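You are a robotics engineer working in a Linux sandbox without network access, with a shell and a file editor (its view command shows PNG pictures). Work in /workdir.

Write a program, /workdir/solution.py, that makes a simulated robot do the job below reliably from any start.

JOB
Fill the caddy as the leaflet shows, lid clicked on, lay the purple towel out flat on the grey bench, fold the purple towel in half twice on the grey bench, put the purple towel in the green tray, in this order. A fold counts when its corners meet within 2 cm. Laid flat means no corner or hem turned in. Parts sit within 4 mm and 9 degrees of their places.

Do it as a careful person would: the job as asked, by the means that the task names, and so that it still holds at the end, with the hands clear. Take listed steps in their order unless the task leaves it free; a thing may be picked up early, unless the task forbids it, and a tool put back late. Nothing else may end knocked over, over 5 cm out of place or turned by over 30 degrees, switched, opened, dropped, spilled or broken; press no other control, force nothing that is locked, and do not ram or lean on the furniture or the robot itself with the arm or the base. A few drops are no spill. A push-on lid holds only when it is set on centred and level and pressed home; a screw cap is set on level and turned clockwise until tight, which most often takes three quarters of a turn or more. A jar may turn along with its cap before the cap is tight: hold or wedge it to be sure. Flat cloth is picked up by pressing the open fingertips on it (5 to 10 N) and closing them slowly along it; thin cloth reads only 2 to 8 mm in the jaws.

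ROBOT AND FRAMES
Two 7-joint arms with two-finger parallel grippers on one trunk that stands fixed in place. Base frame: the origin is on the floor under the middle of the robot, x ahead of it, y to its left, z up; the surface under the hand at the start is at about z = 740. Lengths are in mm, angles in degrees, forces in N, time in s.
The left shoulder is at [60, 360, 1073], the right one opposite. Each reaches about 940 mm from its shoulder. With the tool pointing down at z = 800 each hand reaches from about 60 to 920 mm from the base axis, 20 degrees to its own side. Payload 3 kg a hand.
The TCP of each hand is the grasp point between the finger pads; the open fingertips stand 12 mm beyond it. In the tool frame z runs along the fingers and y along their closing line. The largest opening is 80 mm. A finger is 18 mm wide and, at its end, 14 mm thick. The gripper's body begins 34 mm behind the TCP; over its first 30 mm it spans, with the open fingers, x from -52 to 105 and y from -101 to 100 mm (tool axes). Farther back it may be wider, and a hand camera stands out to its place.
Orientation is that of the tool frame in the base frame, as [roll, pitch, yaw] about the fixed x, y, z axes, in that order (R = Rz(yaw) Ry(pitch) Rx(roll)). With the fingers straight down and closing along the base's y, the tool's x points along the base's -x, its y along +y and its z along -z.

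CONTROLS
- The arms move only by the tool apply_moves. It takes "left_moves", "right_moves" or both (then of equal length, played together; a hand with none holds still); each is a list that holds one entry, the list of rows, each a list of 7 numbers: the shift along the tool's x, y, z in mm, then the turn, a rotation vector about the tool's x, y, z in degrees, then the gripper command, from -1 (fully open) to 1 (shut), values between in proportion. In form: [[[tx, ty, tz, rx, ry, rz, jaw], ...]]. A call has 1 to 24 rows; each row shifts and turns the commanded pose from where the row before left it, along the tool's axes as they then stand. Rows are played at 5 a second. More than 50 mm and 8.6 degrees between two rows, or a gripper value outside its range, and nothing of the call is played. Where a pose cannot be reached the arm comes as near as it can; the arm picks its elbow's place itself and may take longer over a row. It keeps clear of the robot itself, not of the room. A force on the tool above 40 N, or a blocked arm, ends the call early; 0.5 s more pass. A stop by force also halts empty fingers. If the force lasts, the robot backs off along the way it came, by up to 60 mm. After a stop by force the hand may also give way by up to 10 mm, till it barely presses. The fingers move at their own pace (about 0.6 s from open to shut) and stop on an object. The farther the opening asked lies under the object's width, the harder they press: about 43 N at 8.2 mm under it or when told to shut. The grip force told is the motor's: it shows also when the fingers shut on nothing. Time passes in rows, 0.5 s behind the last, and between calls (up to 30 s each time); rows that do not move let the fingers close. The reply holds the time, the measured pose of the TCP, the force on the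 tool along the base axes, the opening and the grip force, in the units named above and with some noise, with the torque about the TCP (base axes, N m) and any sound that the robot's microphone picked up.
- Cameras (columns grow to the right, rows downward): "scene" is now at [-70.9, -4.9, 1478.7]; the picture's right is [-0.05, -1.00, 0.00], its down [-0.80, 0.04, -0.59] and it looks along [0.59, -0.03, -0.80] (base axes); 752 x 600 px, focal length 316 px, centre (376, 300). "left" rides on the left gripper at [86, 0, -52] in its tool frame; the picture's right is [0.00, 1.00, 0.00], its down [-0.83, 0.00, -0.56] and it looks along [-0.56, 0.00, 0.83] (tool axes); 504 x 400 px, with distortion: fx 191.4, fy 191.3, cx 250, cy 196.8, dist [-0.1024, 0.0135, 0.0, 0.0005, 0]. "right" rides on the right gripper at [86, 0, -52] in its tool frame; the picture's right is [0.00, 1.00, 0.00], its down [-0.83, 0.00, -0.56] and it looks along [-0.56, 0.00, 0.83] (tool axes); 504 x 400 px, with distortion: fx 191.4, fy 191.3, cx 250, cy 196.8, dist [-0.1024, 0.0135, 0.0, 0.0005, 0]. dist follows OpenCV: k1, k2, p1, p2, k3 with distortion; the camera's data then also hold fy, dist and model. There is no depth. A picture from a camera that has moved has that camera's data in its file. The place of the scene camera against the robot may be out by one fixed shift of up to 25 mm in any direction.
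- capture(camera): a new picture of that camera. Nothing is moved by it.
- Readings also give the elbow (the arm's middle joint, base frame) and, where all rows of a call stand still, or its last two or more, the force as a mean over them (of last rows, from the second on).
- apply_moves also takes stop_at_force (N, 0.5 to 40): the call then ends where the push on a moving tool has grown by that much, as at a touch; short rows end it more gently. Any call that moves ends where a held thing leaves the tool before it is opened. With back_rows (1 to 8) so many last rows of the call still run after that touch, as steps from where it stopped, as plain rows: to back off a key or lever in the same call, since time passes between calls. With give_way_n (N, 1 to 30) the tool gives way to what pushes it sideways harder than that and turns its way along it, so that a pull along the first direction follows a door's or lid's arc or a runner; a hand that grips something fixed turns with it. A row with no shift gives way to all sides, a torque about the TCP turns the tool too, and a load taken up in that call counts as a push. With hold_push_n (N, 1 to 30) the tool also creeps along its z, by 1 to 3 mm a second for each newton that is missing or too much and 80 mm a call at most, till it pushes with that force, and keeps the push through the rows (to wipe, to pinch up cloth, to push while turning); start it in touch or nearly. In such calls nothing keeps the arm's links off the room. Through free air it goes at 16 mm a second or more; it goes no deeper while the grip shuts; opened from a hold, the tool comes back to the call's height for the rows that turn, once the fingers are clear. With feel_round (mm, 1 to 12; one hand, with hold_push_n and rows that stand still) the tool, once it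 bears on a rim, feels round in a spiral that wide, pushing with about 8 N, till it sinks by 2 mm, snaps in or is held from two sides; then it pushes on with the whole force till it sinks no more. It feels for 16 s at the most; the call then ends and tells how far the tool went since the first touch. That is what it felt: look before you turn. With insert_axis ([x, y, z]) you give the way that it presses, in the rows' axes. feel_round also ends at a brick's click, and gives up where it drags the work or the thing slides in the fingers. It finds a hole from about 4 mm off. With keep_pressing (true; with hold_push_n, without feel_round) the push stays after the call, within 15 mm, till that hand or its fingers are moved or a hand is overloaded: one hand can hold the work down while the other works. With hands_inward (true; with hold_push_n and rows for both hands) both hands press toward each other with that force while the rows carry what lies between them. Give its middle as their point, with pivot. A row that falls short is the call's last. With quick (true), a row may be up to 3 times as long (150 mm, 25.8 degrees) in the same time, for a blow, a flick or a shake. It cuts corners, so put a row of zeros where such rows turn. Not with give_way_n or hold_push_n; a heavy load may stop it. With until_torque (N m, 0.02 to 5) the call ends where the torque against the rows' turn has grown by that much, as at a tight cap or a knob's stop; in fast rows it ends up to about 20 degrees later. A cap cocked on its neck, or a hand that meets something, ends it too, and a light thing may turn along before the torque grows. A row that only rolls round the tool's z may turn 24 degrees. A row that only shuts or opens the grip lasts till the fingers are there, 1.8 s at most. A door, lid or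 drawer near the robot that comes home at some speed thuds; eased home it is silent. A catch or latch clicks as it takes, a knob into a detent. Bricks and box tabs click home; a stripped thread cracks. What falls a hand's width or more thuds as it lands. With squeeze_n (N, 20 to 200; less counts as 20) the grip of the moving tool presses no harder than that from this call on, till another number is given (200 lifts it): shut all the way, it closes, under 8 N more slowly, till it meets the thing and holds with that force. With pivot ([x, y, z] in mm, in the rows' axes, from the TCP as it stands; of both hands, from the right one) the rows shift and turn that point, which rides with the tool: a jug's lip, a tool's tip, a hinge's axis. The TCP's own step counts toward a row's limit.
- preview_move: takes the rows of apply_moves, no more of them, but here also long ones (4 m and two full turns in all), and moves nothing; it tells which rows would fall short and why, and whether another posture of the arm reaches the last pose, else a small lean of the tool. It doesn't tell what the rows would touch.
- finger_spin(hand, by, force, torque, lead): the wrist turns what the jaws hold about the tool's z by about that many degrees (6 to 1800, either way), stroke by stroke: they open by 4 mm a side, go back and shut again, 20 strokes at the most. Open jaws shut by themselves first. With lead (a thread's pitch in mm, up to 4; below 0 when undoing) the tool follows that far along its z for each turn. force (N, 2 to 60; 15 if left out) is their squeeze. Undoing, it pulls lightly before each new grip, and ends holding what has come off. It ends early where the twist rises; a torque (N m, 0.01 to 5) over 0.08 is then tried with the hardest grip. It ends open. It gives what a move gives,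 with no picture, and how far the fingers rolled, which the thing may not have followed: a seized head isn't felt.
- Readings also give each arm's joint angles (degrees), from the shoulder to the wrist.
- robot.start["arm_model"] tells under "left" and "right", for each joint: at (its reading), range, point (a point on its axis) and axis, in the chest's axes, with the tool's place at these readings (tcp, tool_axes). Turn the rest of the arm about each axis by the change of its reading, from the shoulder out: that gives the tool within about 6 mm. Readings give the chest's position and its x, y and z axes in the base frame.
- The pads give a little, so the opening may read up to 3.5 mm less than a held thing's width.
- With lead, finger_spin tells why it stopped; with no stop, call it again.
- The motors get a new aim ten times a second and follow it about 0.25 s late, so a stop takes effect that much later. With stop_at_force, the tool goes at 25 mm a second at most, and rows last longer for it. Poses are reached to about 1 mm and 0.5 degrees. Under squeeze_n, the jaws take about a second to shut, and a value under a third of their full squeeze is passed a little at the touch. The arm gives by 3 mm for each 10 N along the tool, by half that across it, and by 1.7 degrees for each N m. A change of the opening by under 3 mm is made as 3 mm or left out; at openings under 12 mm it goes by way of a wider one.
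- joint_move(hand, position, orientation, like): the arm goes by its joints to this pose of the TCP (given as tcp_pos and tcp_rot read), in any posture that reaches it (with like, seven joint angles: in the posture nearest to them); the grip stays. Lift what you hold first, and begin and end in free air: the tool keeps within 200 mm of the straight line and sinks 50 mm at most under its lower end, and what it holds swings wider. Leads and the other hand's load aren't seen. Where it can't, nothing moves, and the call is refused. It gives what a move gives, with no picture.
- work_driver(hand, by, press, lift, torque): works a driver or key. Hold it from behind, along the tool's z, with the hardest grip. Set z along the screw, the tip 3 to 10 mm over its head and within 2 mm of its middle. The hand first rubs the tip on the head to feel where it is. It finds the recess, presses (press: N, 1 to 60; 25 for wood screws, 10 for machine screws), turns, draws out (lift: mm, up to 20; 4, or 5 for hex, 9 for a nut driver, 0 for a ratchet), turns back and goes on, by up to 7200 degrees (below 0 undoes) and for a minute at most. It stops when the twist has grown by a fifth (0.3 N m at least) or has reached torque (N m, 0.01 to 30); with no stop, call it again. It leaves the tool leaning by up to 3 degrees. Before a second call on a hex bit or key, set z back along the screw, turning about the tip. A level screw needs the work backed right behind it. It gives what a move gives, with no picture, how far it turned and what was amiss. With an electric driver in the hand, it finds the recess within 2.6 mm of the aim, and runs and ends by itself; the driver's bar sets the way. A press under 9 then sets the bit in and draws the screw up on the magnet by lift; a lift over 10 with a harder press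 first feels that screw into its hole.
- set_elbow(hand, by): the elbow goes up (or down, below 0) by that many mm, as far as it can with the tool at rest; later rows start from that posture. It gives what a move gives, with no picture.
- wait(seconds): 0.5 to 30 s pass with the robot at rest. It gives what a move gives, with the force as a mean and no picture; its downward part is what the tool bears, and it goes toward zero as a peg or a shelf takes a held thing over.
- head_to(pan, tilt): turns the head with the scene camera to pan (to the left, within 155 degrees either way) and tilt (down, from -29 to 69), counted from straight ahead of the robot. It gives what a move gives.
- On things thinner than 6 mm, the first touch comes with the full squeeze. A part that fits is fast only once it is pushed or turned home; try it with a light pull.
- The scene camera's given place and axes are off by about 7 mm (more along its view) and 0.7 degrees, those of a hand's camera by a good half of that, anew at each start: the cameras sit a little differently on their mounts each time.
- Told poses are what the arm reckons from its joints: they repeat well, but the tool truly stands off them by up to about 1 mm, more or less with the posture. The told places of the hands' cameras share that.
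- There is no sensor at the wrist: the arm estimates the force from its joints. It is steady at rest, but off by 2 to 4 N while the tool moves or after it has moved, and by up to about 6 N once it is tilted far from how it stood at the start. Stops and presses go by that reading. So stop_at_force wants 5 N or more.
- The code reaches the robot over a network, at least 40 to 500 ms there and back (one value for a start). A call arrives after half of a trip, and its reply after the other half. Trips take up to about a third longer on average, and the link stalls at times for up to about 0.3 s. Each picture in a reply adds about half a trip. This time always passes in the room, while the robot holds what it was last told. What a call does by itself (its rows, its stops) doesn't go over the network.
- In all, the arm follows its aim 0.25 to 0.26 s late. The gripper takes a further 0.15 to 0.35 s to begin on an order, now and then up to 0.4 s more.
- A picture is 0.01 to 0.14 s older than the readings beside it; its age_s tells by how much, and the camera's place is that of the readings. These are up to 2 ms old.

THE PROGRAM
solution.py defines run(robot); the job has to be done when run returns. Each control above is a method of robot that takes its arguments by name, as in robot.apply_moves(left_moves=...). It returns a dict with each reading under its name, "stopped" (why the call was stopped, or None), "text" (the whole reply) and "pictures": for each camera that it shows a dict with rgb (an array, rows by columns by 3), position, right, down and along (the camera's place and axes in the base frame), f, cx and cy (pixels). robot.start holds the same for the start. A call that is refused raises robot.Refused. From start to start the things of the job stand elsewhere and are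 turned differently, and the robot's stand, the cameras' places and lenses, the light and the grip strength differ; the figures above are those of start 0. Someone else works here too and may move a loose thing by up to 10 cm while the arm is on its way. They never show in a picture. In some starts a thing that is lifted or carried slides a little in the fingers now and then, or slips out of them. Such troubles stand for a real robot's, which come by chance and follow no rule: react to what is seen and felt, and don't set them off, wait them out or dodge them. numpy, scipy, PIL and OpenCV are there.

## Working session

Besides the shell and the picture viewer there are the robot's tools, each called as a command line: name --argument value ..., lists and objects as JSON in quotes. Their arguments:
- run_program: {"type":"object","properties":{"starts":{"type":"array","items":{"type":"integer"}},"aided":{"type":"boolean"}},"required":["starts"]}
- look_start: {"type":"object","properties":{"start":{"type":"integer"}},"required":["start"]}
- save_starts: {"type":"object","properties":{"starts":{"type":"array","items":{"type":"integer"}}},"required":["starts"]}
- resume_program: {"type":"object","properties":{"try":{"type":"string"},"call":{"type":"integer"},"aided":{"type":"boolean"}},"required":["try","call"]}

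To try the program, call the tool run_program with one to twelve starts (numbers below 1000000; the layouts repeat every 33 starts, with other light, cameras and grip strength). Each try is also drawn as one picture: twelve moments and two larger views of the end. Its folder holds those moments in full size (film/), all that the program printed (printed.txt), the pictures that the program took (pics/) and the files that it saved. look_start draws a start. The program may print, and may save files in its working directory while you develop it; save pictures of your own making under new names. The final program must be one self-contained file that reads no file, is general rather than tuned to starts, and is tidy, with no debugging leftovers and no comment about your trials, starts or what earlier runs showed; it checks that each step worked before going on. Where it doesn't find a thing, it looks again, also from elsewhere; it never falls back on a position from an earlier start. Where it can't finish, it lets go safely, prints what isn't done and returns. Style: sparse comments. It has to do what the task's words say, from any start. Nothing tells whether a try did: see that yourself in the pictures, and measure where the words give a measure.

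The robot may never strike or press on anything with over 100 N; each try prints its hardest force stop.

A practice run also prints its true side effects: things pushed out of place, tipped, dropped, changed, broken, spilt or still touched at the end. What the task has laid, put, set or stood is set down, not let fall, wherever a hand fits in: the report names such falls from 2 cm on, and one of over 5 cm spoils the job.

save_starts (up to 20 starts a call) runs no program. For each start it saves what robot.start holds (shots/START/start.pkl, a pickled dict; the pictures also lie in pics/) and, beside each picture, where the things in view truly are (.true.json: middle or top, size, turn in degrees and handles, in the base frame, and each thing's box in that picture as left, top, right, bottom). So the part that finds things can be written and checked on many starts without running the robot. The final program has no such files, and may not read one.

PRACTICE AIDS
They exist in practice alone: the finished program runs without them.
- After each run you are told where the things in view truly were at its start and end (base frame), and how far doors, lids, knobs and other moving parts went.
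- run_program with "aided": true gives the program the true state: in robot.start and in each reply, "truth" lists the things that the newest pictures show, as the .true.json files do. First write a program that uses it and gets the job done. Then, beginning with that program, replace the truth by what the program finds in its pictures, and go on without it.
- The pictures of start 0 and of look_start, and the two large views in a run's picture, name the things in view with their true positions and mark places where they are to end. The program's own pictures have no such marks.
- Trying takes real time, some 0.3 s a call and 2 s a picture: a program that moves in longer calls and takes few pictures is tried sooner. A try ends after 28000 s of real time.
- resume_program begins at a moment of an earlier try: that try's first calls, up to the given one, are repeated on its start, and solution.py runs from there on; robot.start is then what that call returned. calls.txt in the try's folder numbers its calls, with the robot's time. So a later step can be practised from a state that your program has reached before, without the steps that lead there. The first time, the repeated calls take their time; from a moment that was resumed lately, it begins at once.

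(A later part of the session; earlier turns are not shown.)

```bash
cd /workdir && cat src/45_search.py src/50_parts.py
```

```text
# ---------------------------------------------------------------- finding things

class Thing:
    """Its frame stands in the middle of its foot."""

    def __init__(self, name, pieces):
        self.name, self.pieces, self.pose = name, pieces, None
        self.points = np.vstack([piece.points for piece in pieces])
        self.height = float(self.points[:, 2].max())
        self.middle = vec(0, 0, self.height / 2)

    def stencils(self, rest, cell):
        """For each coloured piece: its colour, its height, and a stencil that answers to it as seen from above."""
        half = int(np.abs(rest(self.points)[:, :2]).max() / cell) + 6
        covered = np.zeros((2 * half + 1, 2 * half + 1), np.uint8)
        for piece in sorted(self.pieces, key=lambda piece: (-rest(piece.points)[:, 2].max(), piece.solid)):
            points = rest(piece.points)
            whole = cv2.fillConvexPoly(covered * 0, ((points[hull_order(points), :2] / cell + half) * 16).astype(np.int32), 1, cv2.LINE_8, 4)
            inside, around = whole & ~covered, cv2.dilate(whole, np.ones((9, 9))) - cv2.dilate(whole, np.ones((3, 3)))
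            covered |= whole
            if piece.colour and inside.sum() > 0.3 * whole.sum():
                yield piece.colour, round(points[:, 2].mean() / 3) * 3, (inside / inside.sum() - 0.8 * around / around.sum()).astype(np.float32)

    def search(self, views, room, turns, spread, cell=2.5):
        """The likeliest pose of the thing lying or standing in one of these ways, and how well it fits."""
        grid = np.stack(np.meshgrid(np.arange(250, 740, cell), np.arange(-650, 200, cell)), -1)
        floor = room.level(grid.reshape(-1, 2)).reshape(grid.shape[:2])
        maps, rests = {}, [Pose(-vec((R @ self.middle)[:2], (self.points @ R.T)[:, 2].min()), R) for R in turns]

        def evidence(colour, height):
            total, count = 0, 0
            for view in views:
                pixels = view.pixels(np.dstack([grid, floor + height]))
                within = np.all((pixels > 0) & (pixels < [view.val.shape[1], 0.82 * view.val.shape[0]]), axis=-1)
                light = np.clip(view.val / np.percentile(view.val, 80) - 0.5, 0, 1) if colour in PALE else 1
                total, count = total + within * view.sample(view.likeness(colour) * light, pixels), count + within
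            return (total / np.maximum(count, 1)).astype(np.float32)

        best, which = np.full(floor.shape, -1.0), np.zeros(floor.shape, int)
        for i, rest in enumerate(rests):
            answer = 0
            for colour, height, stencil in self.stencils(rest, cell):
                if (colour, height) not in maps:
                    maps[colour, height] = evidence(colour, height)
                answer = answer + cv2.filter2D(maps[colour, height], -1, stencil)
            best, which = np.maximum(best, answer), np.where(answer > best, i, which)
        for _, pose in room.screens(self.name, "caddy", "jar" if self.name == "lid" else ""):
            best[np.linalg.norm(grid - pose.p[:2], axis=-1) < 12] = -1
        found = []
        for _ in range(3):
            at = np.unravel_index(best.argmax(), best.shape)
            pose = rests[which[at]].shifted(vec(grid[at], floor[at]))
            found.append(fit(self.pieces, pose, views, spread, room.screens(self.name), Pose(pose(self.middle))))
            best[np.linalg.norm(grid - grid[at], axis=-1) < 18] = -1
        return max(found, key=lambda one: one[1])


# ---------------------------------------------------------------- the caddy and its parts

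CADDY_HEIGHT = 28.0
ANY_WAY = tuple(range(0, 360, 15))
STANDING, LOOSE, IN_SOCKET = (6, 6, 0.3, 0.2, 0.2, 6), (6, 6, 5, 6, 6, 6), (1.5, 1.5, 0.3, 3, 3, 2)


class Part(Thing):
    """Once a part is in place its frame lies like the caddy's, but for one of its turns.

    grip is the height that the fingertips go down to; a grasp is a yaw, a shift along the part and a width."""

    def __init__(self, name, pieces, pocket, depth, grip, grasps, turns=ANY_WAY, period=None, socket=None):
        super().__init__(name, pieces)
        self.depth, self.grip, self.grasps, self.turns, self.period, self.socket = depth, grip, grasps, turns, period, socket
        self.seat = vec(pocket, CADDY_HEIGHT - depth)
        self.pin = socket is not None

    def upright(self):
        return [yawed(angle) for angle in range(0, self.period or 1, 10)]

    def toppled(self):
        droop = 5.5 if self.name == "brush" else 0
        step = 4 if self.height > 100 else 12
        return [yawed(angle) @ turn([0, 90 - droop, 0]) for angle in range(0, 360, step)]


def all_round(width):
    return [(yaw, 0, width) for yaw in ANY_WAY]


def make_caddy():
    def pocket(x, y, *half):
        return Piece((cuboid(*half, CADDY_HEIGHT) if half[1:] else ring(half[0], CADDY_HEIGHT)) + [x, y, 0])

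    return Thing("caddy", [Piece(cuboid(50, 105, 0, CADDY_HEIGHT), "wood"), pocket(-20, 72, 22), pocket(-20, 12, 13.5, 13.5), pocket(-20, -60, 13, 36),
                           pocket(28, 78, 3, 10.5), pocket(28, 30, 4), pocket(28, -16, 5.5), pocket(28, -72, 13)])


def make_parts():
    """In the leaflet's order."""
    jar = [Piece(lathe((1, 19.5), (3, 20), (27, 20)), "white"), Piece(lathe((27, 18.6), (34.5, 18.6)), "white"), Piece(ring(16.2, 35), "cream")]
    lid = [Piece(lathe((0, 21), (11, 21), (12.3, 20.3)), "leaf"), Piece(ring(16, 12.5), "white")]
    bottle = [Piece(cuboid(12.5, 12.5, 1, 35.5), "amber"), Piece(lathe((40, 8), (66, 7.5)), "white")]
    stick = [Piece(lathe((0, 1.2), (8, 2.5), (105, 2.5), (110, 1)), "wood")]
    file = [Piece(np.vstack([cuboid(2, 9, 0, 106), cuboid(1.5, 5.5, 110.5)]), "red")]
    brush = [Piece(lathe((1, 10.8), (42, 11)), "maroon"), Piece(lathe((42, 11), (63, 17), (73, 15.4)), "pink")]
    pen = [Piece(lathe((0, 2.8), (35, 4), (85, 3.9)), "blue"), Piece(lathe((85, 3.3), (100, 1.3))), Piece(lathe((100, 0.7), (111, 0.7)))]
    block_grasps = [(yaw, shift, 24) for yaw in (90, 270) for shift in (0, -18, 18)] + [(0, 0, 70), (180, 0, 70)]
    return [
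        Part("jar", jar, (-20, 72), 12, 15, all_round(40)),
        Part("lid", lid, (-20, 72), -17, 2, all_round(42)),
        Part("block", [Piece(cuboid(11.8, 34.8, 0.3, 24), "mint")], (-20, -60), 12, 15.5, block_grasps, (0, 180), 180),
        Part("bottle", bottle, (-20, 12), 12, 46, all_round(15), (0,), 90),
        Part("stick", stick, (28, 30), 24, 72, all_round(5), socket=0),
        Part("file", file, (28, 78), 24, 72, [(0, 0, 18), (180, 0, 18)], (0, 180), 180, socket=38),
        Part("brush", brush, (28, -72), 12, 54, all_round(33)),
        Part("pen", pen, (28, -16), 24, 70, all_round(8), socket=-39),
    ]


class Grasp:
    def __init__(self, part, yaw, shift, width, pitch, higher):
        sag = TIP * abs(np.cos(np.radians(pitch))) + 9 * abs(np.sin(np.radians(pitch)))
        self.tool = Pose([0, shift, part.grip + higher + sag], down(yaw, pitch))
        self.width, self.opening = width, min(80.0, width + 11)
        self.cost = 0.15 * abs(pitch) + 0.1 * abs(shift) + 0.2 * higher + 18 * (width > 60)
        self.shut = 0.76 * width if part.name == "block" else 0.0

    def holds(self, hand):
        if self.shut:
            return hand.grip > 2.5
        return max(2.0, self.width - 5) < hand.gap < self.width + 2
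```

```bash
cd /workdir && head -c 29000 src/60_filling.py
```

```text
FOUND, EASY = 0.38, 60
AS_HELD, SLID = (0.03,) * 6, (3, 0.3, 4, 0.3, 4, 2)
BY_EDGES, BY_SHAFT = (0.7, 0.3, 0.05, 0.3, 0.7, 0.3), (0.05, 0.4, 0.05, 0.5, 0.05, 0.05)


class Filling:
    """Puts the parts into the caddy with the right hand."""

    def __init__(self, rig, room):
        self.hand, self.room = rig.right, room
        self.caddy, self.holder = make_caddy(), Thing("holder", [Piece(cuboid(15, 54, 0, 22), "white")])
        self.parts = {part.name: part for part in make_parts()}
        self.inside, self.views, self.closest, self.lost_at, self.cleared = {}, [], [], {}, set()
        self.label_known = self.clicked = False

    def look(self, point, turns=()):
        """A picture from this point, by one of the given turns of the tool or else by one that is easy to reach."""
        bearing = heading(point[:2] - self.hand.chain.shoulder[:2])
        turns = [*turns, *(down(bearing + yaw, pitch) for yaw in (0, 45, -45, 90) for pitch in (20, 35, 5))]
        self.views.append(self.room.look_from(self.hand, [eye_at(point, R) for R in turns]))
        return self.views[-1]

    # -------- the work place

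    def survey(self):
        room = self.room
        room.things["unseen"] = [Prism(cuboid(300, 800, 870) + [550, 0, 0])]
        room.floors["board"] = Prism(cuboid(300, 300, BENCH + 8) + [500, -350, 0])
        self.find_caddy([vec(380, y, 1060) for y in (-310, -200, -400, -50)])
        board = self.caddy.pose * Pose([-105, 0, 0])
        room.wall = board.p[1] - 290
        room.floors["board"] = Prism(board(cuboid(165, 120, 0)))
        behind = Pose(vec(self.caddy.pose.p[:2], 0))
        room.things["behind"] = [Prism(behind(cuboid(150, 600, 810) + [235, 300, 0]))]
        room.things["behind"] += [Prism(behind(cuboid(100, 400, top) + [x + 100, 380, 0])) for x, top in ((110, 880), (135, 950), (160, 1010))]
        self.look(board([-100, 20, 270]), [down(0, 15)])
        self.place_parts(board, self.views[-2:])
        room.forget("unseen")
        self.calibrate()
        self.place_parts(self.caddy.pose * Pose([-105, 0, 0]), self.views[-6:-4])

    def find_caddy(self, stations):
        for station in stations:
            view = self.look(station, [down(0, 10)])
            self.room.floors.pop("caddy", None)
            pose, score = self.caddy.search([view], self.room, [yawed(angle) for angle in range(-90, 90, 6)], (9, 9, 0.3, 0.2, 0.2, 6))
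            if score > 0.5:
                return self.set_caddy(pose)
        raise Trouble("the caddy is not to be seen")

    def refind_caddy(self):
        self.find_caddy([self.flat_caddy()([-130, y, 280]) for y in (0, 100)])
        self.track_caddy(self.room.look_from(self.hand, [self.flat_caddy() * Pose([0, 0, 150], down(0, 20))]))

    def set_caddy(self, pose):
        self.caddy.pose = pose
        self.room.floors["caddy"] = Prism(pose(self.caddy.points))
        self.room.seen["caddy"] = [(self.caddy.pieces[0], pose)]
        for name, local in self.inside.items():
            self.room.note(self.parts[name], pose * local)

    def flat_caddy(self):
        return Pose(vec(self.caddy.pose.p[:2], self.room.floors["board"].top), yawed(heading(self.caddy.pose.R[:, 0])))

    def track_caddy(self, view, screens=()):
        screens = [*self.room.screens("caddy"), *screens]
        pose, score = fit(self.caddy.pieces, self.flat_caddy(), [view], (3, 3, 0.5, 0.2, 0.2, 2), screens, reaches=(5, 2.5, 1.2, 1))
        if score > 0.6:
            self.set_caddy(pose)
        return score > 0.6

    def calibrate(self):
        """Works out how the camera sits on the hand from four views of the caddy."""
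        for _ in range(2):
            stations = [Pose([x, y, 142], down(yaw, pitch)) for x, y, yaw, pitch in ((0, -20, -70, 0), (32, 0, 0, 0), (0, 20, 80, 0), (0, 0, 0, 20))]
            views = [self.room.look_from(self.hand, [self.flat_caddy() * pose, self.flat_caddy() * stations[3]]) for pose in stations]
            self.views += views
            for pieces, reaches in ((self.caddy.pieces[:1], (9, 6, 4)), (self.caddy.pieces, (2.5, 1.5, 1))):
                self.caddy.pose, score = fit(pieces, self.flat_caddy(), views, (9, 9, 0.2, 0.1, 0.1, 3), self.room.screens("caddy"), None, reaches, True)
            if score > 0.8:
                return self.set_caddy(self.caddy.pose)
            self.hand.mount = np.zeros(6)
            self.find_caddy([self.caddy.pose([-150, y, 300]) for y in (0, 100)])
        raise Trouble("the caddy cannot be measured")

    def place_parts(self, board, views):
        """A first idea of where the holder and all the parts stand."""
        room, pins = self.room, [part for part in self.parts.values() if part.pin]
        room.note(self.holder, board * Pose([-136, -60, 0]))
        for _ in range(2):
            for part in pins:
                room.note(part, self.holder.pose * Pose([0, part.socket, 2]))
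            room.note(self.holder, fit(self.holder.pieces, self.holder.pose, views, (2, 2, 0.1, 0.1, 0.1, 0.5), room.screens("holder"), reaches=(3, 1.5))[0])
        self.review(views, 1.0)

    def review(self, views, doubt=0.35):
        """Seeks out the loose parts that these views do not show where they were."""
        room = self.room
        for part in (self.parts[name] for name in ("block", "brush", "bottle", "lid", "jar") if name not in self.inside):
            old = fit(part.pieces, part.pose, views, STANDING, room.screens(part.name))[1] if part.name in room.seen else 0
            if old < doubt:
                pose, score = part.search(views, room, part.upright(), STANDING)
                if score > (0.3 if doubt == 1 else max(0.45, old + 0.25)):
                    self.label_known &= part.name != "bottle"
                    room.note(part, pose)

    def overlook(self):
        view = self.look(self.flat_caddy()([-190, 10, 260]), [down(0, 20)])
        if not self.track_caddy(view):
            self.refind_caddy()
        self.review([view])

    # -------- finding a part

    def measure(self, part, views):
        """The pose that suits these views, near where the part is thought to be, and how well it does."""
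        screens, pose = self.room.screens(part.name), part.pose
        if part.pin and pose.tilt < 30:
            return fit(part.pieces, pose, views, IN_SOCKET, screens, Pose(pose([0, 0, 22])), (9, 5, 2.5, 1.2, 1))
        anchor = Pose(pose(part.middle))
        seeds = [pose * Pose([0, 0, 0], yawed(angle)) for angle in ((0, -20, 20) if part.period == 90 and pose.tilt < 30 else (0,))]
        if pose.tilt > 60 and part.pin:
            seeds.append(pose * Pose([0, 0, part.height], turn([180, 0, 0])))
        firm = max((fit(part.pieces, seed, views, STANDING, screens, anchor) for seed in seeds), key=lambda one: one[1])
        loose = fit(part.pieces, firm[0], views, LOOSE, screens, anchor, (9, 6, 3, 1.5, 1))
        return loose if loose[1] > firm[1] + (0.14 if len(views) == 1 else 0.06) else firm

    def close_look(self, part):
        """Measures a part from above, and from the side too where that is needed."""
        pose, views = part.pose, []
        in_caddy, top = self.room.floors["caddy"].aside(pose.p[None])[0] < 0, pose(part.points)[:, 2].max()
        if part.pin and pose.tilt < 30:
            stations = [(vec(pose.p[:2] + [-65 if in_caddy else 65, y], pose.p[2] + 195), down(0, 10 if in_caddy else 36)) for y in (35, -35)]
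        else:
            middle = pose(part.middle)[:2]
            stations = [(vec(middle, top + 105), down(self.hand.yaw, 12)), (vec(middle + [-70 if middle[0] > 400 else 60, 25], top + 100), down(0, 15))]
        for point, R in stations:
            views.append(self.look(point, [R]))
            if in_caddy:
                self.track_caddy(views[-1])
            pose, score = self.measure(part, views)
            if score < 0.15 or score > 0.5 and not in_caddy and pose.tilt < (8 if part.pin else 1):
                break
        if score > FOUND:
            self.closest = views
            self.room.note(part, pose)
        return score > FOUND

    def candidates(self, part, views):
        """Poses in which a part may have come to rest, the likeliest first."""
        room, found = self.room, []
        seats = [self.caddy.pose * Pose(part.seat)] * (part.name != "lid" or "jar" in self.inside)
        for seat in seats + ([self.holder.pose * Pose([0, part.socket, 2])] if part.pin else []):
            part.pose = seat
            found.append(self.measure(part, views))
        if not part.pin:
            found.append(part.search(views, room, part.upright(), STANDING))
        found = [(pose, score + 0.08) for pose, score in found]
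        if part.name not in ("block", "lid"):
            found.append(part.search(views, room, part.toppled(), LOOSE))
        return [pose for pose, score in sorted(found, key=lambda one: -one[1]) if score > 0.33]

    def find(self, part):
        """Looks closely at a part, and all round for it if it is not where it was."""
        room = self.room
        if part.name in room.seen and self.close_look(part):
            return
        self.inside.pop(part.name, None)
        room.forget(part.name)
        self.label_known &= part.name != "bottle"
        stations = [self.flat_caddy()([x, y, 270]) for x, y in ((-170, -40), (-110, 80), (-10, 0), (-200, 120), (-110, 270), (-130, -110))]
        if part.name in self.lost_at:
            place = self.lost_at.pop(part.name)
            stations = [vec(place + step, BENCH + 230) for step in ([-45, 45], [25, -15])] + stations
        room.things["unseen"] = [Prism(cuboid(300, 800, BENCH + 36 + part.height) + [550, 0, 0])]
        try:
            before = self.look(stations[0], [down(0, 20)])
            for station in stations[1:]:
                views = [before, self.look(station, [down(0, 20)])]
                before = views[1]
                for pose in self.candidates(part, views):
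                    room.note(part, pose)
                    if self.close_look(part):
                        return
                    room.forget(part.name)
        finally:
            room.forget("unseen")
        raise Trouble(f"the {part.name} is not to be seen")

    def find_label(self, bottle):
        """Turns the bottle's frame so that the face with the label is the one at -x."""
        label, glass = (np.c_[np.full(21, -12.5), lattice((-7.5, 7.5), heights, step=2.5)] for heights in ((22.5, 27.5), (12, 17)))
        screens, plain = self.room.screens(), set()
        views = [view for view in self.views[-12:] if norm(view.camera().p - bottle.pose.p) < 220]
        for corner in (45, 225, 135, 315, 0, 180, None):
            for view in views:
                pose, score = fit(bottle.pieces, bottle.pose, [view], (1, 1, 0.1, 0.1, 0.1, 1), self.room.screens("bottle"), reaches=(2,))
                for angle in range(0, 360, 90):
                    points = (pose * Pose([0, 0, 0], yawed(angle)))(np.vstack([label, glass]))
                    pixels = view.pixels(points)
                    upper, lower = np.median(view.sample(view.sat, pixels.reshape(2, -1, 2)), axis=1)
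                    if score > 0.33 and lower > 0.5 and area(pixels[hull_order(pixels[:21])]) > 25 and view.shows(points, screens).all():
                        plain |= {angle} if upper > 0.85 * lower else set(range(0, 360, 90)) - {angle} if upper < 0.6 * lower else set()
            if len(plain) == 3:
                self.room.note(bottle, bottle.pose * Pose([0, 0, 0], yawed(540 - sum(plain))))
                self.label_known = True
                return
            if corner is not None:
                plain = plain if len(plain) < 4 else set()
                away = heading(bottle.pose.R[:, 0]) + corner
                views = [self.look(bottle.pose([0, 0, 140]) + vec(105 * toward(away), 0), [down(away + 180, pitch) for pitch in (-10, 10)])]
        raise Trouble("the bottle's label is not to be seen")

    def targets(self, part):
        """The poses in which a part is rightly in the caddy, in the caddy's frame."""
        seat = part.seat if part.name != "lid" else self.inside["jar"].p + [0, 0, 29]
        return [Pose(seat, yawed(angle)) for angle in part.turns]

    def in_place(self, part):
        local = self.caddy.pose.inv() * part.pose
        point = [0, 0, part.depth] if part.pin else part.middle
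        miss = local(point) - self.targets(part)[0](point)
        askew = abs(wrap(heading(local.R[:, 0]), 360 / len(part.turns))) if part.period else 0
        proven = {"lid": self.clicked, "bottle": self.label_known, "stick": local.tilt < 4.5}.get(part.name, True)
        return proven and norm(miss[:2]) < 3.5 and abs(miss[2]) < 3 and max(local.tilt, askew) < 7

    # -------- moving a part

    def strain(self, pose, grasp, but):
        clear = self.room.clearance(pose(gripper_points(grasp.opening)), but)
        facing = wrap(heading(np.cross(pose.R[:, 1], UP)) - 45) + 45
        return np.inf if clear < 1.5 else 15 - min(clear, 15) + 30 * (clear < 3) + 0.02 * abs(facing)

    def awkwardness(self, pose):
        twist = self.room.posture_for(self.hand, [pose.shifted(60 * UP), pose])[1]
        return 0 if twist < TAME else 4 + twist / 9

    def grasps(self, part):
        lying = part.pose.tilt > 45
        pitches = (45, 60, 75, 90, -45) if lying else (0, 12, 22, 32, 42, 52, -15, -30)
        for pitch, (yaw, shift, width), higher in itertools.product(pitches, part.grasps, (0, 10, 20) if part.pin and not lying else (0,)):
            grasp = Grasp(part, yaw, shift, width, pitch, higher)
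            if lying:
                pick = part.pose * grasp.tool
                if abs(pick.R[2, 1]) > 0.12 or pick.R[2, 2] > -0.6:
                    continue
                fingers = pick(gripper_points(grasp.opening))
                grasp.tool = part.pose.inv() * pick.shifted(UP * max(0, (self.room.level(fingers) + 1.2 - fingers[:, 2]).max()))
            yield grasp

    def plan(self, part, goals):
        """The easiest grasp with which the part can be picked up and brought to one of the goals: its cost, itself, and that goal."""
        but, best, tries = [part.name, "jar" if part.name == "lid" else ""], (np.inf, None, None), 0
        picks = [(grasp.cost + self.strain(part.pose * grasp.tool, grasp, [part.name]), grasp) for grasp in self.grasps(part)]
        for cost, grasp in sorted(picks, key=lambda one: one[0]):
            if cost >= best[0] - 2 or tries > 12:
                break
            pick = part.pose * grasp.tool
            cost += self.awkwardness(pick)
            if cost < best[0]:
                tries += best[1] is not None
                costs = [cost + self.strain(goal * grasp.tool, grasp, but) + 0.02 * norm(pick.offset_to(goal * grasp.tool)[3:]) for goal in goals]
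                for i in np.argsort(costs)[:4]:
                    if costs[i] < best[0]:
                        best = min(best, (costs[i] + self.awkwardness(goals[i] * grasp.tool), grasp, goals[i]), key=lambda plan: plan[0])
        return best

    def free_places(self, part, shunned=()):
        if part.pin:
            return [self.holder.pose * Pose([0, part.socket, 2], yawed(angle)) for angle in part.turns]
        board = self.room.floors["board"]
        places = lattice(*zip(board.hull.min(0), board.hull.max(0)), step=12)
        prisms = self.room.obstacles([part.name]) + [self.room.floors["caddy"]]
        spaces = [prism.aside(places) for prism in prisms] + [np.linalg.norm(places - other.pose.p[:2], axis=1) - 170 for other in shunned]
        space = np.min(spaces + [-1.6 * board.aside(places)], axis=0)
        return [Pose(vec(places[space.argmax()], board.top), yawed(angle)) for angle in ANY_WAY]

    def still_there(self, part, view):
        pose, score = self.measure(part, [*self.closest, view])
        there = score > 0.3 and self.measure(part, [view])[1] > 0.2 and norm(pose(part.middle) - part.pose(part.middle)) < 4
        if there and (part.pin or part.pose.tilt > 1):
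            self.room.note(part, pose)
        return there

    def pick_up(self, part, grasp):
        """Returns the part's pose in the tool's frame, or None if it was not caught."""
        hand, room = self.hand, self.room
        pick = part.pose * grasp.tool
        rise = (part.pose(part.points)[:, 2].max() + 12 - pick(gripper_points(0))[:, 2].min()) * UP
        hand.jaws(grasp.opening)
        room.travel(hand, pick.shifted(rise), [pick], 12, [part.name])
        if not self.still_there(part, hand.look()):
            return None
        pick = part.pose * grasp.tool
        hand.settle(pick.shifted(rise))
        if hand.move(pick, stop_at_force=8)["stopped"] and hand.pose.p[2] > pick.p[2] + 3:
            hand.move(pick.shifted(rise))
            return None
        hand.settle(pick)
        held = grasp.tool.inv().shifted(hand.pose.inv()(pick.p) * [1, 0, 1])
        hand.jaws(grasp.shut, grasp.shut)
        if not grasp.holds(hand):
            self.let_go(part, grasp)
            return None
        self.inside.pop(part.name, None)
        room.forget(part.name)
        hand.load = held(part.points)
        hand.move(pick.shifted((45 if part.pin else 22) * UP), mm=16)
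        return held

    def in_hand(self, part, grasp, held, view, spread):
        """The part's pose in the fingers, which squash it a little. One view tells little along its rays, so a slide has to show clearly."""
        tool, squash = view.tool, [1, min(1.0, (self.hand.gap + 1) / grasp.width), 1]
        pieces = [Piece(held.inv()(held(piece.points) * squash), piece.colour) for piece in part.pieces]
        firm, slid = (fit(pieces, tool * held, [view], one, self.room.screens(), tool, (7, 4, 2.5, 1.2, 1)) for one in (spread, SLID))
        pose, score = slid if slid[1] > firm[1] + 0.14 else firm
        return tool.inv() * pose if score > 0.3 else held

    def let_go(self, part, grasp):
        hand = self.hand
        hand.load = np.empty((0, 3))
        hand.move((hand.pose.shifted(0.3 * UP), hand.opening), *[(hand.pose.shifted(0.3 * UP), grasp.opening)] * 3)
        hand.move(hand.aim.shifted((part.height - part.grip + 20) * UP), mm=20)

    def carry(self, part, grasp, put, height):
        """Brings the held part that high over where it is to go, and tells whether it got there."""
        for _ in range(3):
            if not grasp.holds(self.hand):
                raise Slip
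            try:
                reply = self.room.travel(self.hand, put.shifted(height * UP), [put], 12, ["jar"] * (part.name == "lid"), 30)
            except Trouble:
                break
            if reply and not reply["stopped"] and grasp.holds(self.hand):
                return True
        return False

    def lower_in(self, put, depth, slack, tries):
        """Lowers the held part into a hole. Where it meets the rim, it tries next where the hole most likely is."""
        hand, sideways = self.hand, unit(put.R[:2, 1])
        axes, steps = np.array([across(sideways), sideways]), lattice((-8, 8), (-4, 4), step=0.4)
        odds = (1 + ((steps / [2.5, 0.9]) ** 2).sum(1)) ** -2
        for _ in range(tries):
            step = steps[odds.argmax()]
            trial = put.shifted(vec(step @ axes, 0))
            hand.move(trial.shifted((depth + 4) * UP))
            hand.settle(trial.shifted((depth + 4) * UP), 0.5)
            hand.move(*[trial.shifted(height * UP) for height in vec(depth + np.arange(2.5, -4, -1.2), -1)], mm=3, stop_at_force=6)
            miss = hand.pose.p - put.p
            if miss[2] < slack:
                return True
            odds *= 1 - 0.97 * np.exp(-np.linalg.norm((steps - axes @ miss[:2]) / [1.1, 1.3], axis=1) ** 3)
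            odds[np.linalg.norm(steps - step, axis=1) < 0.5] *= 0.3
            hand.move(hand.aim.at_height(put.p[2] + depth + 4), mm=8)
        return False

    def set_down(self, part, grasp, held, goals):
        """Puts the held part at the first of these places that takes it."""
        for goal in goals:
            put, socket = goal * held.inv(), part.pin and goal.tilt < 30
            if self.carry(part, grasp, put, 28 if socket else 12) and (not socket or self.lower_in(put, 20, 8, 20)):
                if not socket:
                    self.hand.move(put.shifted(-4 * UP), mm=4, stop_at_force=6)
                self.room.note(part, goal)
                return self.let_go(part, grasp)

    def put_in(self, part, grasp, held, target):
        """Returns whether the part has gone in and is let go."""
        hand, room, lid = self.hand, self.room, part.name == "lid"
        depth = 9 if lid else part.depth
        if part.pin:
            held = self.in_hand(part, grasp, held, hand.look(), BY_EDGES if part.period else BY_SHAFT)
        for tries in (7, 14, 28):
            if not self.carry(part, grasp, self.caddy.pose * target * held.inv(), depth + (20 if part.pin else 6)):
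                return False
            view = hand.look()
            if not self.track_caddy(view, [(piece, view.tool * held) for piece in part.pieces if piece.solid]):
                self.refind_caddy()
                continue
            held = self.in_hand(part, grasp, held, view, AS_HELD)
            put = self.caddy.pose * target * held.inv()
            if self.lower_in(put, depth, 2 if part.name == "block" else 0.4 * depth, 1 if lid else tries) or lid:
                break
        else:
            return False
        if lid:
            self.press_lid()
        if not grasp.holds(hand):
            raise Slip
        if part.name == "stick":
            self.lean(hand.pose * held)
        self.inside[part.name] = target
        room.note(part, self.caddy.pose * target)
        self.let_go(part, grasp)
        return True

    def press_lid(self):
        hand = self.hand
        way = (hand.aim.R.T @ -UP).tolist()
        self.clicked = "snap" in hand.move(*[hand.aim] * 12, hold_push_n=28, insert_axis=way)["text"]
        if not self.clicked:
            hand.move(hand.pose.shifted(UP))
            self.clicked = "snap" in hand.move(*[hand.aim] * 4, hold_push_n=28, feel_round=4, insert_axis=way)["text"]

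    def lean(self, stick):
        """Rests the stick lightly against the side of its wide hole, so that it cannot fall over to the far side."""
        hand = self.hand
        sideways = hand.pose.R[:, 1]
        rim = Pose(stick([0, 0, 24]))
        leant = rim * Pose(2.3 * sideways, turn(1.3 * np.cross(UP, sideways))) * rim.inv() * hand.pose
        hand.move(hand.pose.shifted(2.5 * UP), leant.shifted(2.5 * UP), leant, leant)

    def transfer(self, part, grasp, goal, for_good):
        origin = part.pose
        try:
            held = self.pick_up(part, grasp)
            if held is not None and not (for_good and self.put_in(part, grasp, held, self.caddy.pose.inv() * goal)):
                places = sorted(self.free_places(part), key=lambda place: self.strain(place * held.inv(), grasp, [part.name]))
                self.set_down(part, grasp, held, [origin if for_good else goal, *places[:3], origin])
        except Slip:
            self.lost_at[part.name] = self.hand.pose.p[:2]
        finally:
            if len(self.hand.load):
                if grasp.holds(self.hand):
                    self.hand.move(self.hand.aim.at_height(BENCH + 10), mm=5, stop_at_force=6)
                self.let_go(part, grasp)

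    def make_room(self, part):
        """Takes the nearest loose thing away from a part that is hemmed in. A pin can only go into the caddy."""
        distances = {other: norm(other.pose.p - part.pose.p) for other in self.parts.values()
                     if other is not part and other.name in self.room.seen and other.name not in self.inside and other not in self.cleared}
        other = min(distances, key=distances.get, default=None)
        if other is None or distances[other] > 170:
            return False
        self.cleared.add(other)
        if other.pin:
            self.install(other)
        else:
            self.find(other)
            cost, grasp, goal = self.plan(other, self.free_places(other, [part]))
            if cost < EASY:
                self.transfer(other, grasp, goal, False)
        return True

    def install(self, part):
        """Takes the part to its pocket if that can be done in one go, else first to a place where it is easier to grasp."""
        if part.name == "lid" and "jar" not in self.inside:
            raise Trouble("the jar is not in the caddy")
        self.overlook()
        detour = 12
        for tries_left in range(8, -1, -1):
            self.find(part)
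            if part.name == "bottle" and part.pose.tilt < 30 and not self.label_known:
                self.find_label(part)
            if self.in_place(part):
                self.inside[part.name] = self.caddy.pose.inv() * part.pose
                return
            direct = aside = np.inf, None, None
            if part.name != "bottle" or self.label_known:
                direct = self.plan(part, [self.caddy.pose * target for target in self.targets(part)])
            if direct[0] > 40:
                aside = self.plan(part, self.free_places(part))
            for_good = direct[0] <= aside[0] + detour
            cost, grasp, goal = direct if for_good else aside
            if tries_left and not (cost > EASY and self.make_room(part)):
                if grasp is None:
                    raise Trouble(f"there is no room to grasp the {part.name}")
                self.transfer(part, grasp, goal, for_good)
                detour += 0 if for_good else 80
        raise Trouble(f"the {part.name} does not sit in its place")

    def disturbed(self):
        """The parts that no longer show where they were put."""
        views = [self.look(self.caddy.pose([x, y, 215]), [down(0, 15)]) for x, y in ((-75, -35), (-75, 35))]
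        self.track_caddy(views[-1])
        placed = [self.parts[name] for name in self.inside if name != "jar" or "lid" not in self.inside]
        return [part for part in placed if fit(part.pieces, part.pose, views, IN_SOCKET, self.room.screens(part.name), reaches=(2, 1))[1] < 0.3]

    def run(self):
        self.survey()
        waiting, troubles = list(self.parts.values()), {}
        for _ in range(3):
            for part in waiting[:]:
                try:
                    self.install(part)
                    waiting.remove(part)
                except Trouble as trouble:
                    troubles[part.name] = str(trouble)
            waiting += [part for part in self.disturbed() if part not in waiting]
            if not waiting:
                return
        raise Trouble(", ".join(troubles.get(part.name, f"the {part.name} may be out of place") for part in waiting))
```

```bash
cd /workdir && tail -c +29001 src/60_filling.py; cat dev/guard.py; cat dev/xc.py dev/x5.py; cat dev/off.py
```

```text
_run = run
def run(robot):
    import traceback
    try: _run(robot)
    except Exception:
        print('>> CRASH', ' | '.join(l.strip() for l in traceback.format_exc().split('\n')[-7:] if l.strip() and '~' not in l and '^' not in l))
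    finally: save_log()
def now(T):
    c = tt(T.rig.state)[0]
    if c is None: T.rig.right.look(); c = tt()[0]
    return c[[1, 2, 3, 0], :2]
def strip_s(c): return 'R%s L%s' % (ii(c[1] - c[0]), ii(c[2] - c[3]))
def pack_s(c): return 'B%s C%s D%s =%.0f' % (*[ii(p - c[0]) for p in c[1:]], max(norm(p - q) for p in c for q in c))
def begin(robot):
    rig = Rig(robot); room = Room(rig); F = Filling(rig, room)
    room.park(rig.left); room.things["unseen"] = [Prism(cuboid(300, 800, 870) + [550, 0, 0])]
    F.survey(); WALL[0] = room
    T = Folding(rig, room); T.choose_lane(); return T
def flat(T):
    lane = vec(T.near + LENGTH / 2, T.middle); towel = T.see_towel(lane)
    for k in range(5):
        if T.lies_flat(towel): return towel
        T.attempt(T.spread, towel); towel = T.see_towel(lane)
    raise Trouble('no flat')
PATHS = dict(base=[(15, 168, 15), (60, 140, 15), (160, 62, 22), (180, 26, 22)],
             steep=[(2, 165, 15), (8, 145, 15), (30, 120, 15), (80, 76, 18), (138, 26, 22)],
             mid=[(2, 165, 15), (8, 145, 15), (35, 120, 15), (100, 76, 18), (170, 26, 22)])
def fold1(T, towel, e=(-9.5, -9.5), phi=0, path='base', o=45, keep=0):
    ahead, strokes = towel.axes[:, 0], {}
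    for hand, shift in zip(T.hands, e):
        outward = hand.chain.side * towel.axes[:, 1]
        hems = [towel.side(sense * ahead, 95 * outward) for sense in (1, -1)]
        point = towel.side(outward) - FROM_SIDE * outward + ((np.mean(hems, axis=0) - towel.centre) @ ahead + shift) * ahead
        strokes[hand] = [Pose(vec(point, BENCH + 19), down(towel.yaw - 90 - phi))] * 2
    T.pinch(strokes, o, 3.0); x = T.near + 25; P = PATHS[path]
    def ab(st): return {h: [Pose(p.p, yawed(-keep * phi) @ p.R) for p in w] for h, w in T.abreast([(x + a, z, l) for a, z, l in st]).items()}
    T.carry(ab([(LENGTH / 2 - 25, 190, 0), (0, 190, 15)]), 20); c = tt(T.rig.state)[0]
    s = 'hang %s' % (c is not None and '%s z%s Ax%d' % (strip_s(c[[1, 2, 3, 0], :2]), ii(c[[1, 2, 3, 0], 2] - 740), c[1, 0] - x))
    T.carry(ab(P), 15); c = now(T); s += ' held %s Ax%d' % (strip_s(c), c[0, 0] - x)
    T.rig.move({hand: [(hand.aim, opening) for opening in (13, 21, 30, 30, 30)] for hand in T.hands})
    a = P[-1][0]; T.rig.move(ab([(a + 35, 28, 22), (a + 40, 75, 22), (a + 25, 150, 10)]), mm=12)
    return s
def run(robot):
    T = begin(robot); half = vec(T.near + 120, T.middle)
    for var in VARS[START]:
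        towel = flat(T)
        try: s = fold1(T, towel, **var)
        except Slip: T.recover(); continue
        towel = T.see_towel(half, 260, 8)
        print('>> RES', str(var).replace("'", '').replace(' ', ''), s, 'END', strip_s(now(T)), 'top %d' % (tt()[2] - 740), ii(towel.size))
"""offline helpers"""
import glob,pickle,types,sys
src=''.join(open(f).read() for f in sorted(glob.glob('/workdir/src/*.py')))
open('/tmp/allsrc.py','w').write(src); sys.path.insert(0,'/tmp')
from allsrc import *
def pose_of(rd,h): return Pose(rd[h+'_tcp_pos'],Rotation.from_euler('xyz',rd[h+'_tcp_rot'],degrees=True).as_matrix())
def load(d):
    L=pickle.load(open(d+'/log.pkl','rb')); hands={h:types.SimpleNamespace(mount=np.zeros(6),casts=[],name=h) for h in('left','right')}; out=[]
    for tag,cam,rep,rd in L:
        if cam=='scene': continue
        v=View(rep['pictures'][cam],hands[cam],pose_of(rd,cam),rd[cam+'_finger_gap']); v.tag=tag; v.cam=cam; v.rd=rd; v.truth={t['name']:t for t in rep.get('truth',[]) if 'centre' in t}; out.append(v)
    return out
def start_views(s):
    st=pickle.load(open('/workdir/shots/%d/start.pkl'%s,'rb'))
    return [View(st['pictures'][h],types.SimpleNamespace(mount=np.zeros(6),casts=[],name=h),pose_of(st,h),80) for h in('left','right')]
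TRUTH=pickle.load(open('/workdir/truth.pkl','rb'))
def runs(p): return sorted(glob.glob('/workdir/runs/%s*'%p),key=lambda s:int(s.split('start')[1]))
def bgr(v): return np.clip(v.rgb[...,::-1],0,255).astype(np.uint8).copy()
def tile(ims,cols,sc=1,name='/workdir/pics/a.png'):
    h=max(i.shape[0] for i in ims); w=max(i.shape[1] for i in ims)
    ims=[cv2.copyMakeBorder(i,0,h-i.shape[0],0,w-i.shape[1],0) for i in ims]
    while len(ims)%cols: ims.append(ims[0]*0)
    im=np.vstack([np.hstack(ims[i:i+cols]) for i in range(0,len(ims),cols)])
    cv2.imwrite(name,cv2.resize(im,None,fx=sc,fy=sc,interpolation=cv2.INTER_AREA if sc<1 else cv2.INTER_CUBIC))
np.set_printoptions(precision=1,suppress=True,linewidth=200)
```

```bash
cd /workdir && for d in runs/0[4-8]*; do grep -hE '>> RES' $d/out.txt 2>/dev/null | sed -E 's/^>> RES //; s/(hang|gap) .*END/END/' | cut -c1-200 | sed "s|^|$(basename $d | sed 's/_start/:/') |"; done | head -90
```

```text
047:67 sp1[4.3,4.3] {} END [-11,-4] [-13,-2] top 27 [175,287]
047:67 no flat
047:76 sp1[4.2,4.3] {z:26,lean:22,shift:0} END [-335,1] [-337,-5] top 7 [337,276]
047:76 sp0[4.2,4.3] {z:26,lean:22,shift:0,sweep:35,zs:28} END [-13,-3] [-14,-2] top 19 [175,286]
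047:76 sp3[4.3,4.2] {z:26,lean:22,shift:0,e:(-4,-4)} END [-334,2] [-337,-3] top 7 [337,276]
047:76 sp0[4.3,4.2] {z:22,lean:0,shift:0,op:20,sweep:45,zs:24} END [-15,-3] [-18,-2] top 28 [171,285]
047:76 no flat
048:100 sp1[4.6,4.6] {e:-9} held [13,-9][2,-9] END [13,-9] [4,-10] top 19 [170,285]
048:100 sp1[4.2,4.2] {e:-5} held [12,-17][-9,-19] END [13,-17] [-9,-18] top 20 [172,292]
048:100 sp1[4.2,4.6] {e:-12} END [-333,6] [-337,-4] top 7 [335,277]
048:100 sp0 {e:-7} held [8,-3][8,-9] END [8,-3] [7,-9] top 20 [170,284]
048:100 sp2[4.6,4.2] {e:-14} END [-335,5] [-336,-3] top 7 [335,277]
048:100 sp0 {e:-3} held [-6,1][-9,-3] END [-6,1] [-8,-3] top 22 [177,285]
048:109 sp1[4.5,4.5] {e:-9,o:30} END [-295,3] [-332,3] top 24 [327,282]
048:109 sp1[4.2,4.2] {e:-5,o:30} held [-7,2][-6,2] END [-7,2] [-6,2] top 14 [172,285]
048:109 sp1[4.8,4.5] {e:-12,o:30} END [-296,0] [-330,2] top 19 [324,280]
048:109 sp1[4.8,3.5] {e:-9,o:60} held [-5,5][11,6] END [-5,5] [11,6] top 17 [171,285]
048:109 sp1[3.5,6.0][3.2,4.5] {e:-5,o:60} held [-12,10][10,7] END [-10,9] [10,7] top 21 [174,286]
048:109 sp2[3.2,4.8][3.5,4.5] {e:-12,o:60} held [-6,1][-4,-1] END [-6,1] [-4,-1] top 24 [177,285]
049:133 {} strip R[11,-6] L[11,-10] [4.4] B[10,-7] C[18,-11] D[8,4] =21 top 49 [176,151]
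049:133    (42,56,(10,25),22,10) 8.8 8.8 B[10,-9] C[19,-12] D[7,5] =22 top 45
049:133    (31,45,(10,25),22,10) 6.8 6.8 B[11,-7] C[20,-10] D[6,9] =24 top 43
049:133    (42,56,(14,14),22,10) 8.4 8.4 B[10,-8] C[19,-12] D[6,10] =25 top 42
049:133    (36,50,(20,30),22,10) 7.2 7.2 B[12,-7] C[21,-10] D[0,23] =39 top 42
049:133    (36,50,(10,25),22,10,12) 8.4 8.4 B[12,-8] C[21,-10] D[-1,24] =41 top 42
049:133    (52,66,(12,20),22,10) 9.2 9.2 B[12,-7] C[21,-10] D[-2,24] =41 top 43
049:142 {'on2': 0} strip R[8,-7] L[7,-8] [4.6] B[7,-7] C[5,-18] D[-1,-5] =19 top 35 [179,154]
049:142    (36,50,(20,30),22,10) 9.2 9.2 B[8,-7] C[6,-19] D[-1,-2] =20 top 36
049:142    (42,56,(14,14),22,10) 8.5 8.5 B[8,-6] C[7,-19] D[-1,0] =21 top 36
049:142    (36,50,(10,25),22,10,12) 9.2 9.2 B[8,-7] C[7,-18] D[-2,2] =22 top 36
049:142    (42,56,(10,25),22,10) 9.0 8.7 B[8,-7] C[7,-18] D[-2,6] =26 top 37
049:142    (31,45,(10,25),22,10) 8.1 8.1 B[8,-7] C[6,-15] D[-3,9] =26 top 36
049:142    (52,66,(12,20),22,10) 9.0 9.0 B[8,-7] C[7,-15] D[-1,13] =29 top 36
049:149 {'t2': 28, 'on2': -3} strip R[9,-7] L[10,-6] [4.3] B[10,-7] C[7,-11] D[-4,6] =20 top 39 [176,150]
049:149    (42,56,(14,14),22,10) 8.6 8.6 B[9,-7] C[7,-12] D[-5,8] =23 top 38
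049:149    (36,50,(10,25),22,10,12) 9.1 9.1 B[9,-7] C[7,-11] D[-6,9] =24 top 37
049:149    (52,66,(12,20),22,10) 8.8 8.6 B[9,-8] C[7,-12] D[-6,10] =26 top 37
049:149    (31,45,(10,25),22,10) 7.4 7.4 B[9,-7] C[7,-10] D[-6,12] =26 top 37
049:149    (36,50,(20,30),22,10) 8.5 8.5 B[9,-6] C[8,-10] D[-6,14] =28 top 38
049:149    (42,56,(10,25),22,10) 8.6 8.6 B[9,-7] C[7,-10] D[-6,15] =28 top 38
051:34 fold1 (-3, -10) R[10,-16] L[-13,-13]
051:34   35 117 by[0,-10] z[np.float64(8.8), np.float64(7.9)] f[np.float64(2.7), np.float64(2.0)] mv[0,-10] held[[1,-9],[0,-11],[1,-10],[0,-10]] after[[1,-9],[0,-10],[-1,-10],[-1,-10]] R[9,-17] L[-13,-13]
051:34   35 117 by[0,-10] z[np.float64(6.8), np.float64(6.5)] f[np.float64(6.8), np.float64(10.1)] mv[1,-9] held[[1,-9],[1,-9],[2,-8],[1,-8]] after[[0,-10],[1,-9],[0,-10],[-1,-9]] R[10,-16] L[-12,-14]
051:34   35 117 by[-8,0] z[np.float64(6.6), np.float64(6.7)] f[np.float64(6.9), np.float64(10.8)] mv[-7,0] held[[-5,1],[-6,0],[-4,1],[-5,-1]] after[[-6,1],[-7,1],[-7,0],[-7,0]] R[9,-16] L[-12,-14]
051:34   35 117 by[8,10] z[np.float64(7.0), np.float64(6.9)] f[np.float64(5.3), np.float64(9.1)] mv[8,10] held[[7,10],[8,8],[10,10],[8,9]] after[[6,9],[7,9],[8,10],[8,10]] R[10,-16] L[-12,-14]
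051:34 fold2 B[10,-16] C[10,-23] D[24,-9] =26
051:34   (30, 40) 0 by[0,-12] z[np.float64(20.2)] f[np.float64(1.3)] mv[0,-12] held[[3,-12],[3,-13],[5,-12],[2,-12]] after[[3,-12],[4,-12],[5,-12],[3,-12]] B[11,-16] C[12,-23] D[24,-9] =26
051:34   (30, 40) 0 by[0,-12] z[np.float64(17.3)] f[np.float64(2.8)] mv[0,-12] held[[1,-12],[1,-12],[2,-11],[0,-12]] after[[2,-13],[1,-12],[2,-12],[2,-13]] B[10,-15] C[12,-22] D[24,-9] =26
051:34   (30, 40) 0 by[0,-12] z[np.float64(13.7)] f[np.float64(8.9)] mv[0,-11] held[[0,-11],[3,-10],[3,-8],[-1,-8]] after[[1,-11],[4,-12],[3,-12],[1,-12]] B[13,-16] C[14,-23] D[24,-10] =27
051:34   (30, 40) 0 by[-10,0] z[np.float64(15.4)] f[np.float64(4.8)] mv[-9,0] held[[-7,0],[-8,1],[-8,3],[-10,2]] after[[-8,0],[-10,0],[-9,1],[-9,0]] B[11,-16] C[13,-22] D[23,-10] =26
051:34   (30, 40) 0 by[10,0] z[np.float64(15.3)] f[np.float64(5.9)] mv[9,0] held[[9,0],[9,1],[9,2],[8,2]] after[[9,0],[9,0],[8,0],[8,-1]] B[11,-16] C[12,-22] D[22,-11] =25
051:34   (30, 40) 0 by[0,12] z[np.float64(14.9)] f[np.float64(5.0)] mv[0,11] held[[0,12],[0,12],[0,13],[-1,15]] after[[-1,12],[-1,12],[-2,12],[-2,12]] B[11,-16] C[11,-22] D[21,-11] =25
051:43 fold1 (-3, -10) R[6,-14] L[-11,-10]
051:43 fold2 B[6,-15] C[-4,-16] D[3,-1] =17
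051:43   (65, 40) 70 by[0,-12] z[np.float64(16.6)] f[np.float64(5.5)] mv[0,-11] held[[0,-11],[0,-11],[1,-10],[1,-10]] after[[0,-12],[0,-11],[0,-12],[0,-11]] B[6,-14] C[-4,-16] D[3,0] =17
051:43   (65, 40) 70 by[0,-12] z[np.float64(14.2)] f[np.float64(9.8)] mv[0,-10] held[[0,-8],[1,-5],[1,-7],[0,-8]] after[[1,-10],[1,-5],[1,-10],[0,-11]] B[6,-9] C[-4,-16] D[2,-1] =16
051:43   (65, 40) 70 by[0,-12] z[np.float64(13.1)] f[np.float64(15.3)] mv[1,-10] held[[1,-8],[0,-1],[1,6],[0,3]] after[[1,-7],[0,0],[2,-2],[0,-1]] B[5,-2] C[-3,-11] D[1,5] =16
051:43   (65, 40) 70 by[-10,0] z[np.float64(14.7)] f[np.float64(8.7)] mv[-8,0] held[[-6,3],[0,0],[-6,0],[-7,-1]] after[[-6,2],[0,0],[-7,-2],[-8,-2]] B[11,-4] C[-4,-15] D[-1,1] =19
051:43   (65, 40) 70 by[10,0] z[np.float64(14.3)] f[np.float64(11.2)] mv[9,0] held[[6,2],[0,0],[10,2],[11,2]] after[[6,1],[0,0],[9,1],[9,1]] B[5,-5] C[-1,-15] D[2,1] =16
051:43   (65, 40) 70 by[0,12] z[np.float64(14.9)] f[np.float64(9.9)] mv[0,11] held[[0,11],[0,9],[-1,12],[0,11]] after[[0,11],[0,8],[-1,11],[0,11]] B[5,-8] C[-2,-15] D[2,1] =16
051:50 fold1 (-9, -9) R[9,-7] L[11,-8]
051:50   40 0 by[0,-10] z[np.float64(9.0)] f[np.float64(3.4)] mv[0,-10] held[[2,-9],[3,-9],[-2,-11],[-1,-10]] after[[2,-9],[3,-9],[-2,-11],[-2,-10]] R[10,-7] L[11,-9]
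051:50   40 0 by[0,-10] z[np.float64(7.8)] f[np.float64(7.4)] mv[0,-8] held[[1,-7],[1,-7],[-1,-7],[-1,-8]] after[[1,-9],[1,-8],[-2,-8],[-2,-9]] R[10,-6] L[11,-8]
051:50   40 0 by[-8,0] z[np.float64(7.6)] f[np.float64(9.2)] mv[-6,0] held[[-5,1],[-5,0],[-4,1],[-3,2]] after[[-6,0],[-6,-1],[-5,1],[-5,1]] R[10,-7] L[11,-8]
051:50   40 0 by[0,-10] z[np.float64(7.2)] f[np.float64(11.5)] mv[0,-8] held[[1,-6],[1,-6],[-2,-8],[-2,-8]] after[[2,-9],[2,-9],[-3,-10],[-3,-10]] R[10,-7] L[11,-8]
051:50 fold2 B[9,-7] C[8,-13] D[-4,2] =19
051:50   (30, 90) 0 by[0,-15] z[np.float64(19.7)] f[np.float64(-0.6)] mv[1,-15] held[[2,-7],[2,-2],[4,-10],[4,-11]] after[[2,-7],[2,-2],[4,-10],[4,-10]] B[9,-2] C[10,-16] D[-2,-1] =19
051:50   (30, 90) 0 by[0,-15] z[np.float64(16.0)] f[np.float64(5.0)] mv[0,-14] held[[1,1],[0,0],[5,-11],[3,-10]] after[[1,1],[0,0],[5,-8],[4,-7]] B[8,-3] C[14,-25] D[1,-9] =29
051:50   (130, 40) 0 by[0,-12] z[np.float64(15.3)] f[np.float64(4.7)] mv[0,-10] held[[0,0],[0,0],[-2,0],[-2,1]] after[[0,-1],[0,0],[-3,3],[-3,3]] B[8,-2] C[11,-21] D[-2,-5] =24
051:50   (130, 40) 0 by[0,12] z[np.float64(15.6)] f[np.float64(5.4)] mv[0,11] held[[1,-2],[1,0],[-2,6],[-3,6]] after[[1,-2],[1,0],[-2,6],[-3,6]] B[8,0] C[8,-13] D[-6,3] =21
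052:34 base hang [[-13,-136,26],[-21,-140,29],[-32,135,28],[-10,135,29]] mid R[-10,-3] L[-17,-2] end R[-7,-2] L[-16,-4] Ax 33 [4.2, 4.4]
052:34 l0 hang [[-8,-137,27],[-16,-140,27],[-18,137,26],[-2,134,27]] mid R[-9,-3] L[-17,-1] end R[-7,-1] L[-16,-2] Ax 39 [4.0, 4.4]
052:34 lneg hang [[-15,-137,30],[-23,-138,27],[-26,138,27],[-11,135,28]] mid R[-6,-1] L[-16,3] end R[-7,-1] L[-16,2] Ax 31 [4.0, 4.2]
052:34 l45 hang [[-192,-131,173],[-201,-135,178],[-210,139,186],[-194,140,186]] mid R[-6,-4] L[-15,-1] end R[-11,-4] L[-14,-1] Ax 23 [4.0, 4.4]
052:34 steep hang [[-180,-131,172],[-186,-132,171],[-206,140,184],[-189,138,182]] mid R[-9,-2] L[-15,0] end R[-7,-1] L[-15,0] Ax -16 [4.0, 4.2]
052:34 long hang [[-174,-131,171],[-180,-132,170],[-204,141,184],[-188,139,183]] mid R[-7,-1] L[-16,1] end R[-7,-1] L[-15,0] Ax 79 [4.0, 4.2]
052:34 ym hang [[-178,-102,172],[-185,-103,171],[-208,168,182],[-190,166,181]] mid R[-7,-1] L[-17,1] end R[-7,-1] L[-15,1] Ax 18 [4.0, 4.2]
052:34 yp hang [[-178,-131,172],[-185,-132,171],[-206,140,182],[-189,138,181]] mid R[-7,-1] L[-16,1] end R[-7,-2] L[-16,0] Ax 20 [4.0, 4.2]
052:34 ylate hang [[-162,-101,171],[-169,-102,171],[-191,169,180],[-174,169,181]] mid R[-7,-2] L[-16,1] end R[-7,-1] L[-15,1] Ax 19 [4.0, 4.2]
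052:34 tw hang [[-202,-126,173],[-209,-127,173],[-176,140,181],[-158,137,181]] mid R[-7,-1] L[-16,3] end R[-8,-1] L[-15,1] Ax 16 [4.0, 4.2]
052:34 dz hang [[-184,-113,161],[-190,-114,160],[-215,150,202],[-197,149,200]] mid R[-6,-3] L[-17,1] end R[-10,-3] L[-17,0] Ax 16 [4.0, 4.2]
052:34 dzm hang [[-170,-150,191],[-178,-151,191],[-201,121,164],[-184,121,164]] mid R[-7,-2] L[-15,0] end R[-7,-2] L[-16,-1] Ax 16 [4.0, 4.2]
052:34 slack hang [[-168,-132,172],[-173,-133,172],[-201,141,183],[-188,141,183]] mid R[-7,-1] L[-12,0] end R[-7,-1] L[-15,-1] Ax 19 [4.0, 4.2]
052:34 fast hang [[-172,-131,172],[-179,-133,172],[-200,138,181],[-184,137,180]] mid R[-7,-2] L[-14,1] end R[-6,-2] L[-16,0] Ax 17 [4.0, 4.2]
052:34 base2 hang [[-173,-132,174],[-180,-133,173],[-207,139,182],[-190,138,180]] mid R[-6,-2] L[-15,0] end R[-8,-3] L[-16,0] Ax 16 [4.0, 4.0]
052:34 back R[-7,-3] L[-16,0]
052:34 cyc R[-7,-3] L[-17,0]
052:34 up R[-7,-3] L[-16,0]
052:43 base hang [[-4,-134,23],[-19,-141,42],[-25,133,41],[-17,139,22]] mid R[2,-3] L[9,-6] end R[7,-3] L[11,-6] Ax 32 [4.5, 4.2]
052:43 l0 hang [[1,-136,24],[-8,-142,41],[-15,133,38],[-7,138,19]] mid R[1,-4] L[10,-5] end R[6,-3] L[12,-5] Ax 38 [4.5, 4.2]
```

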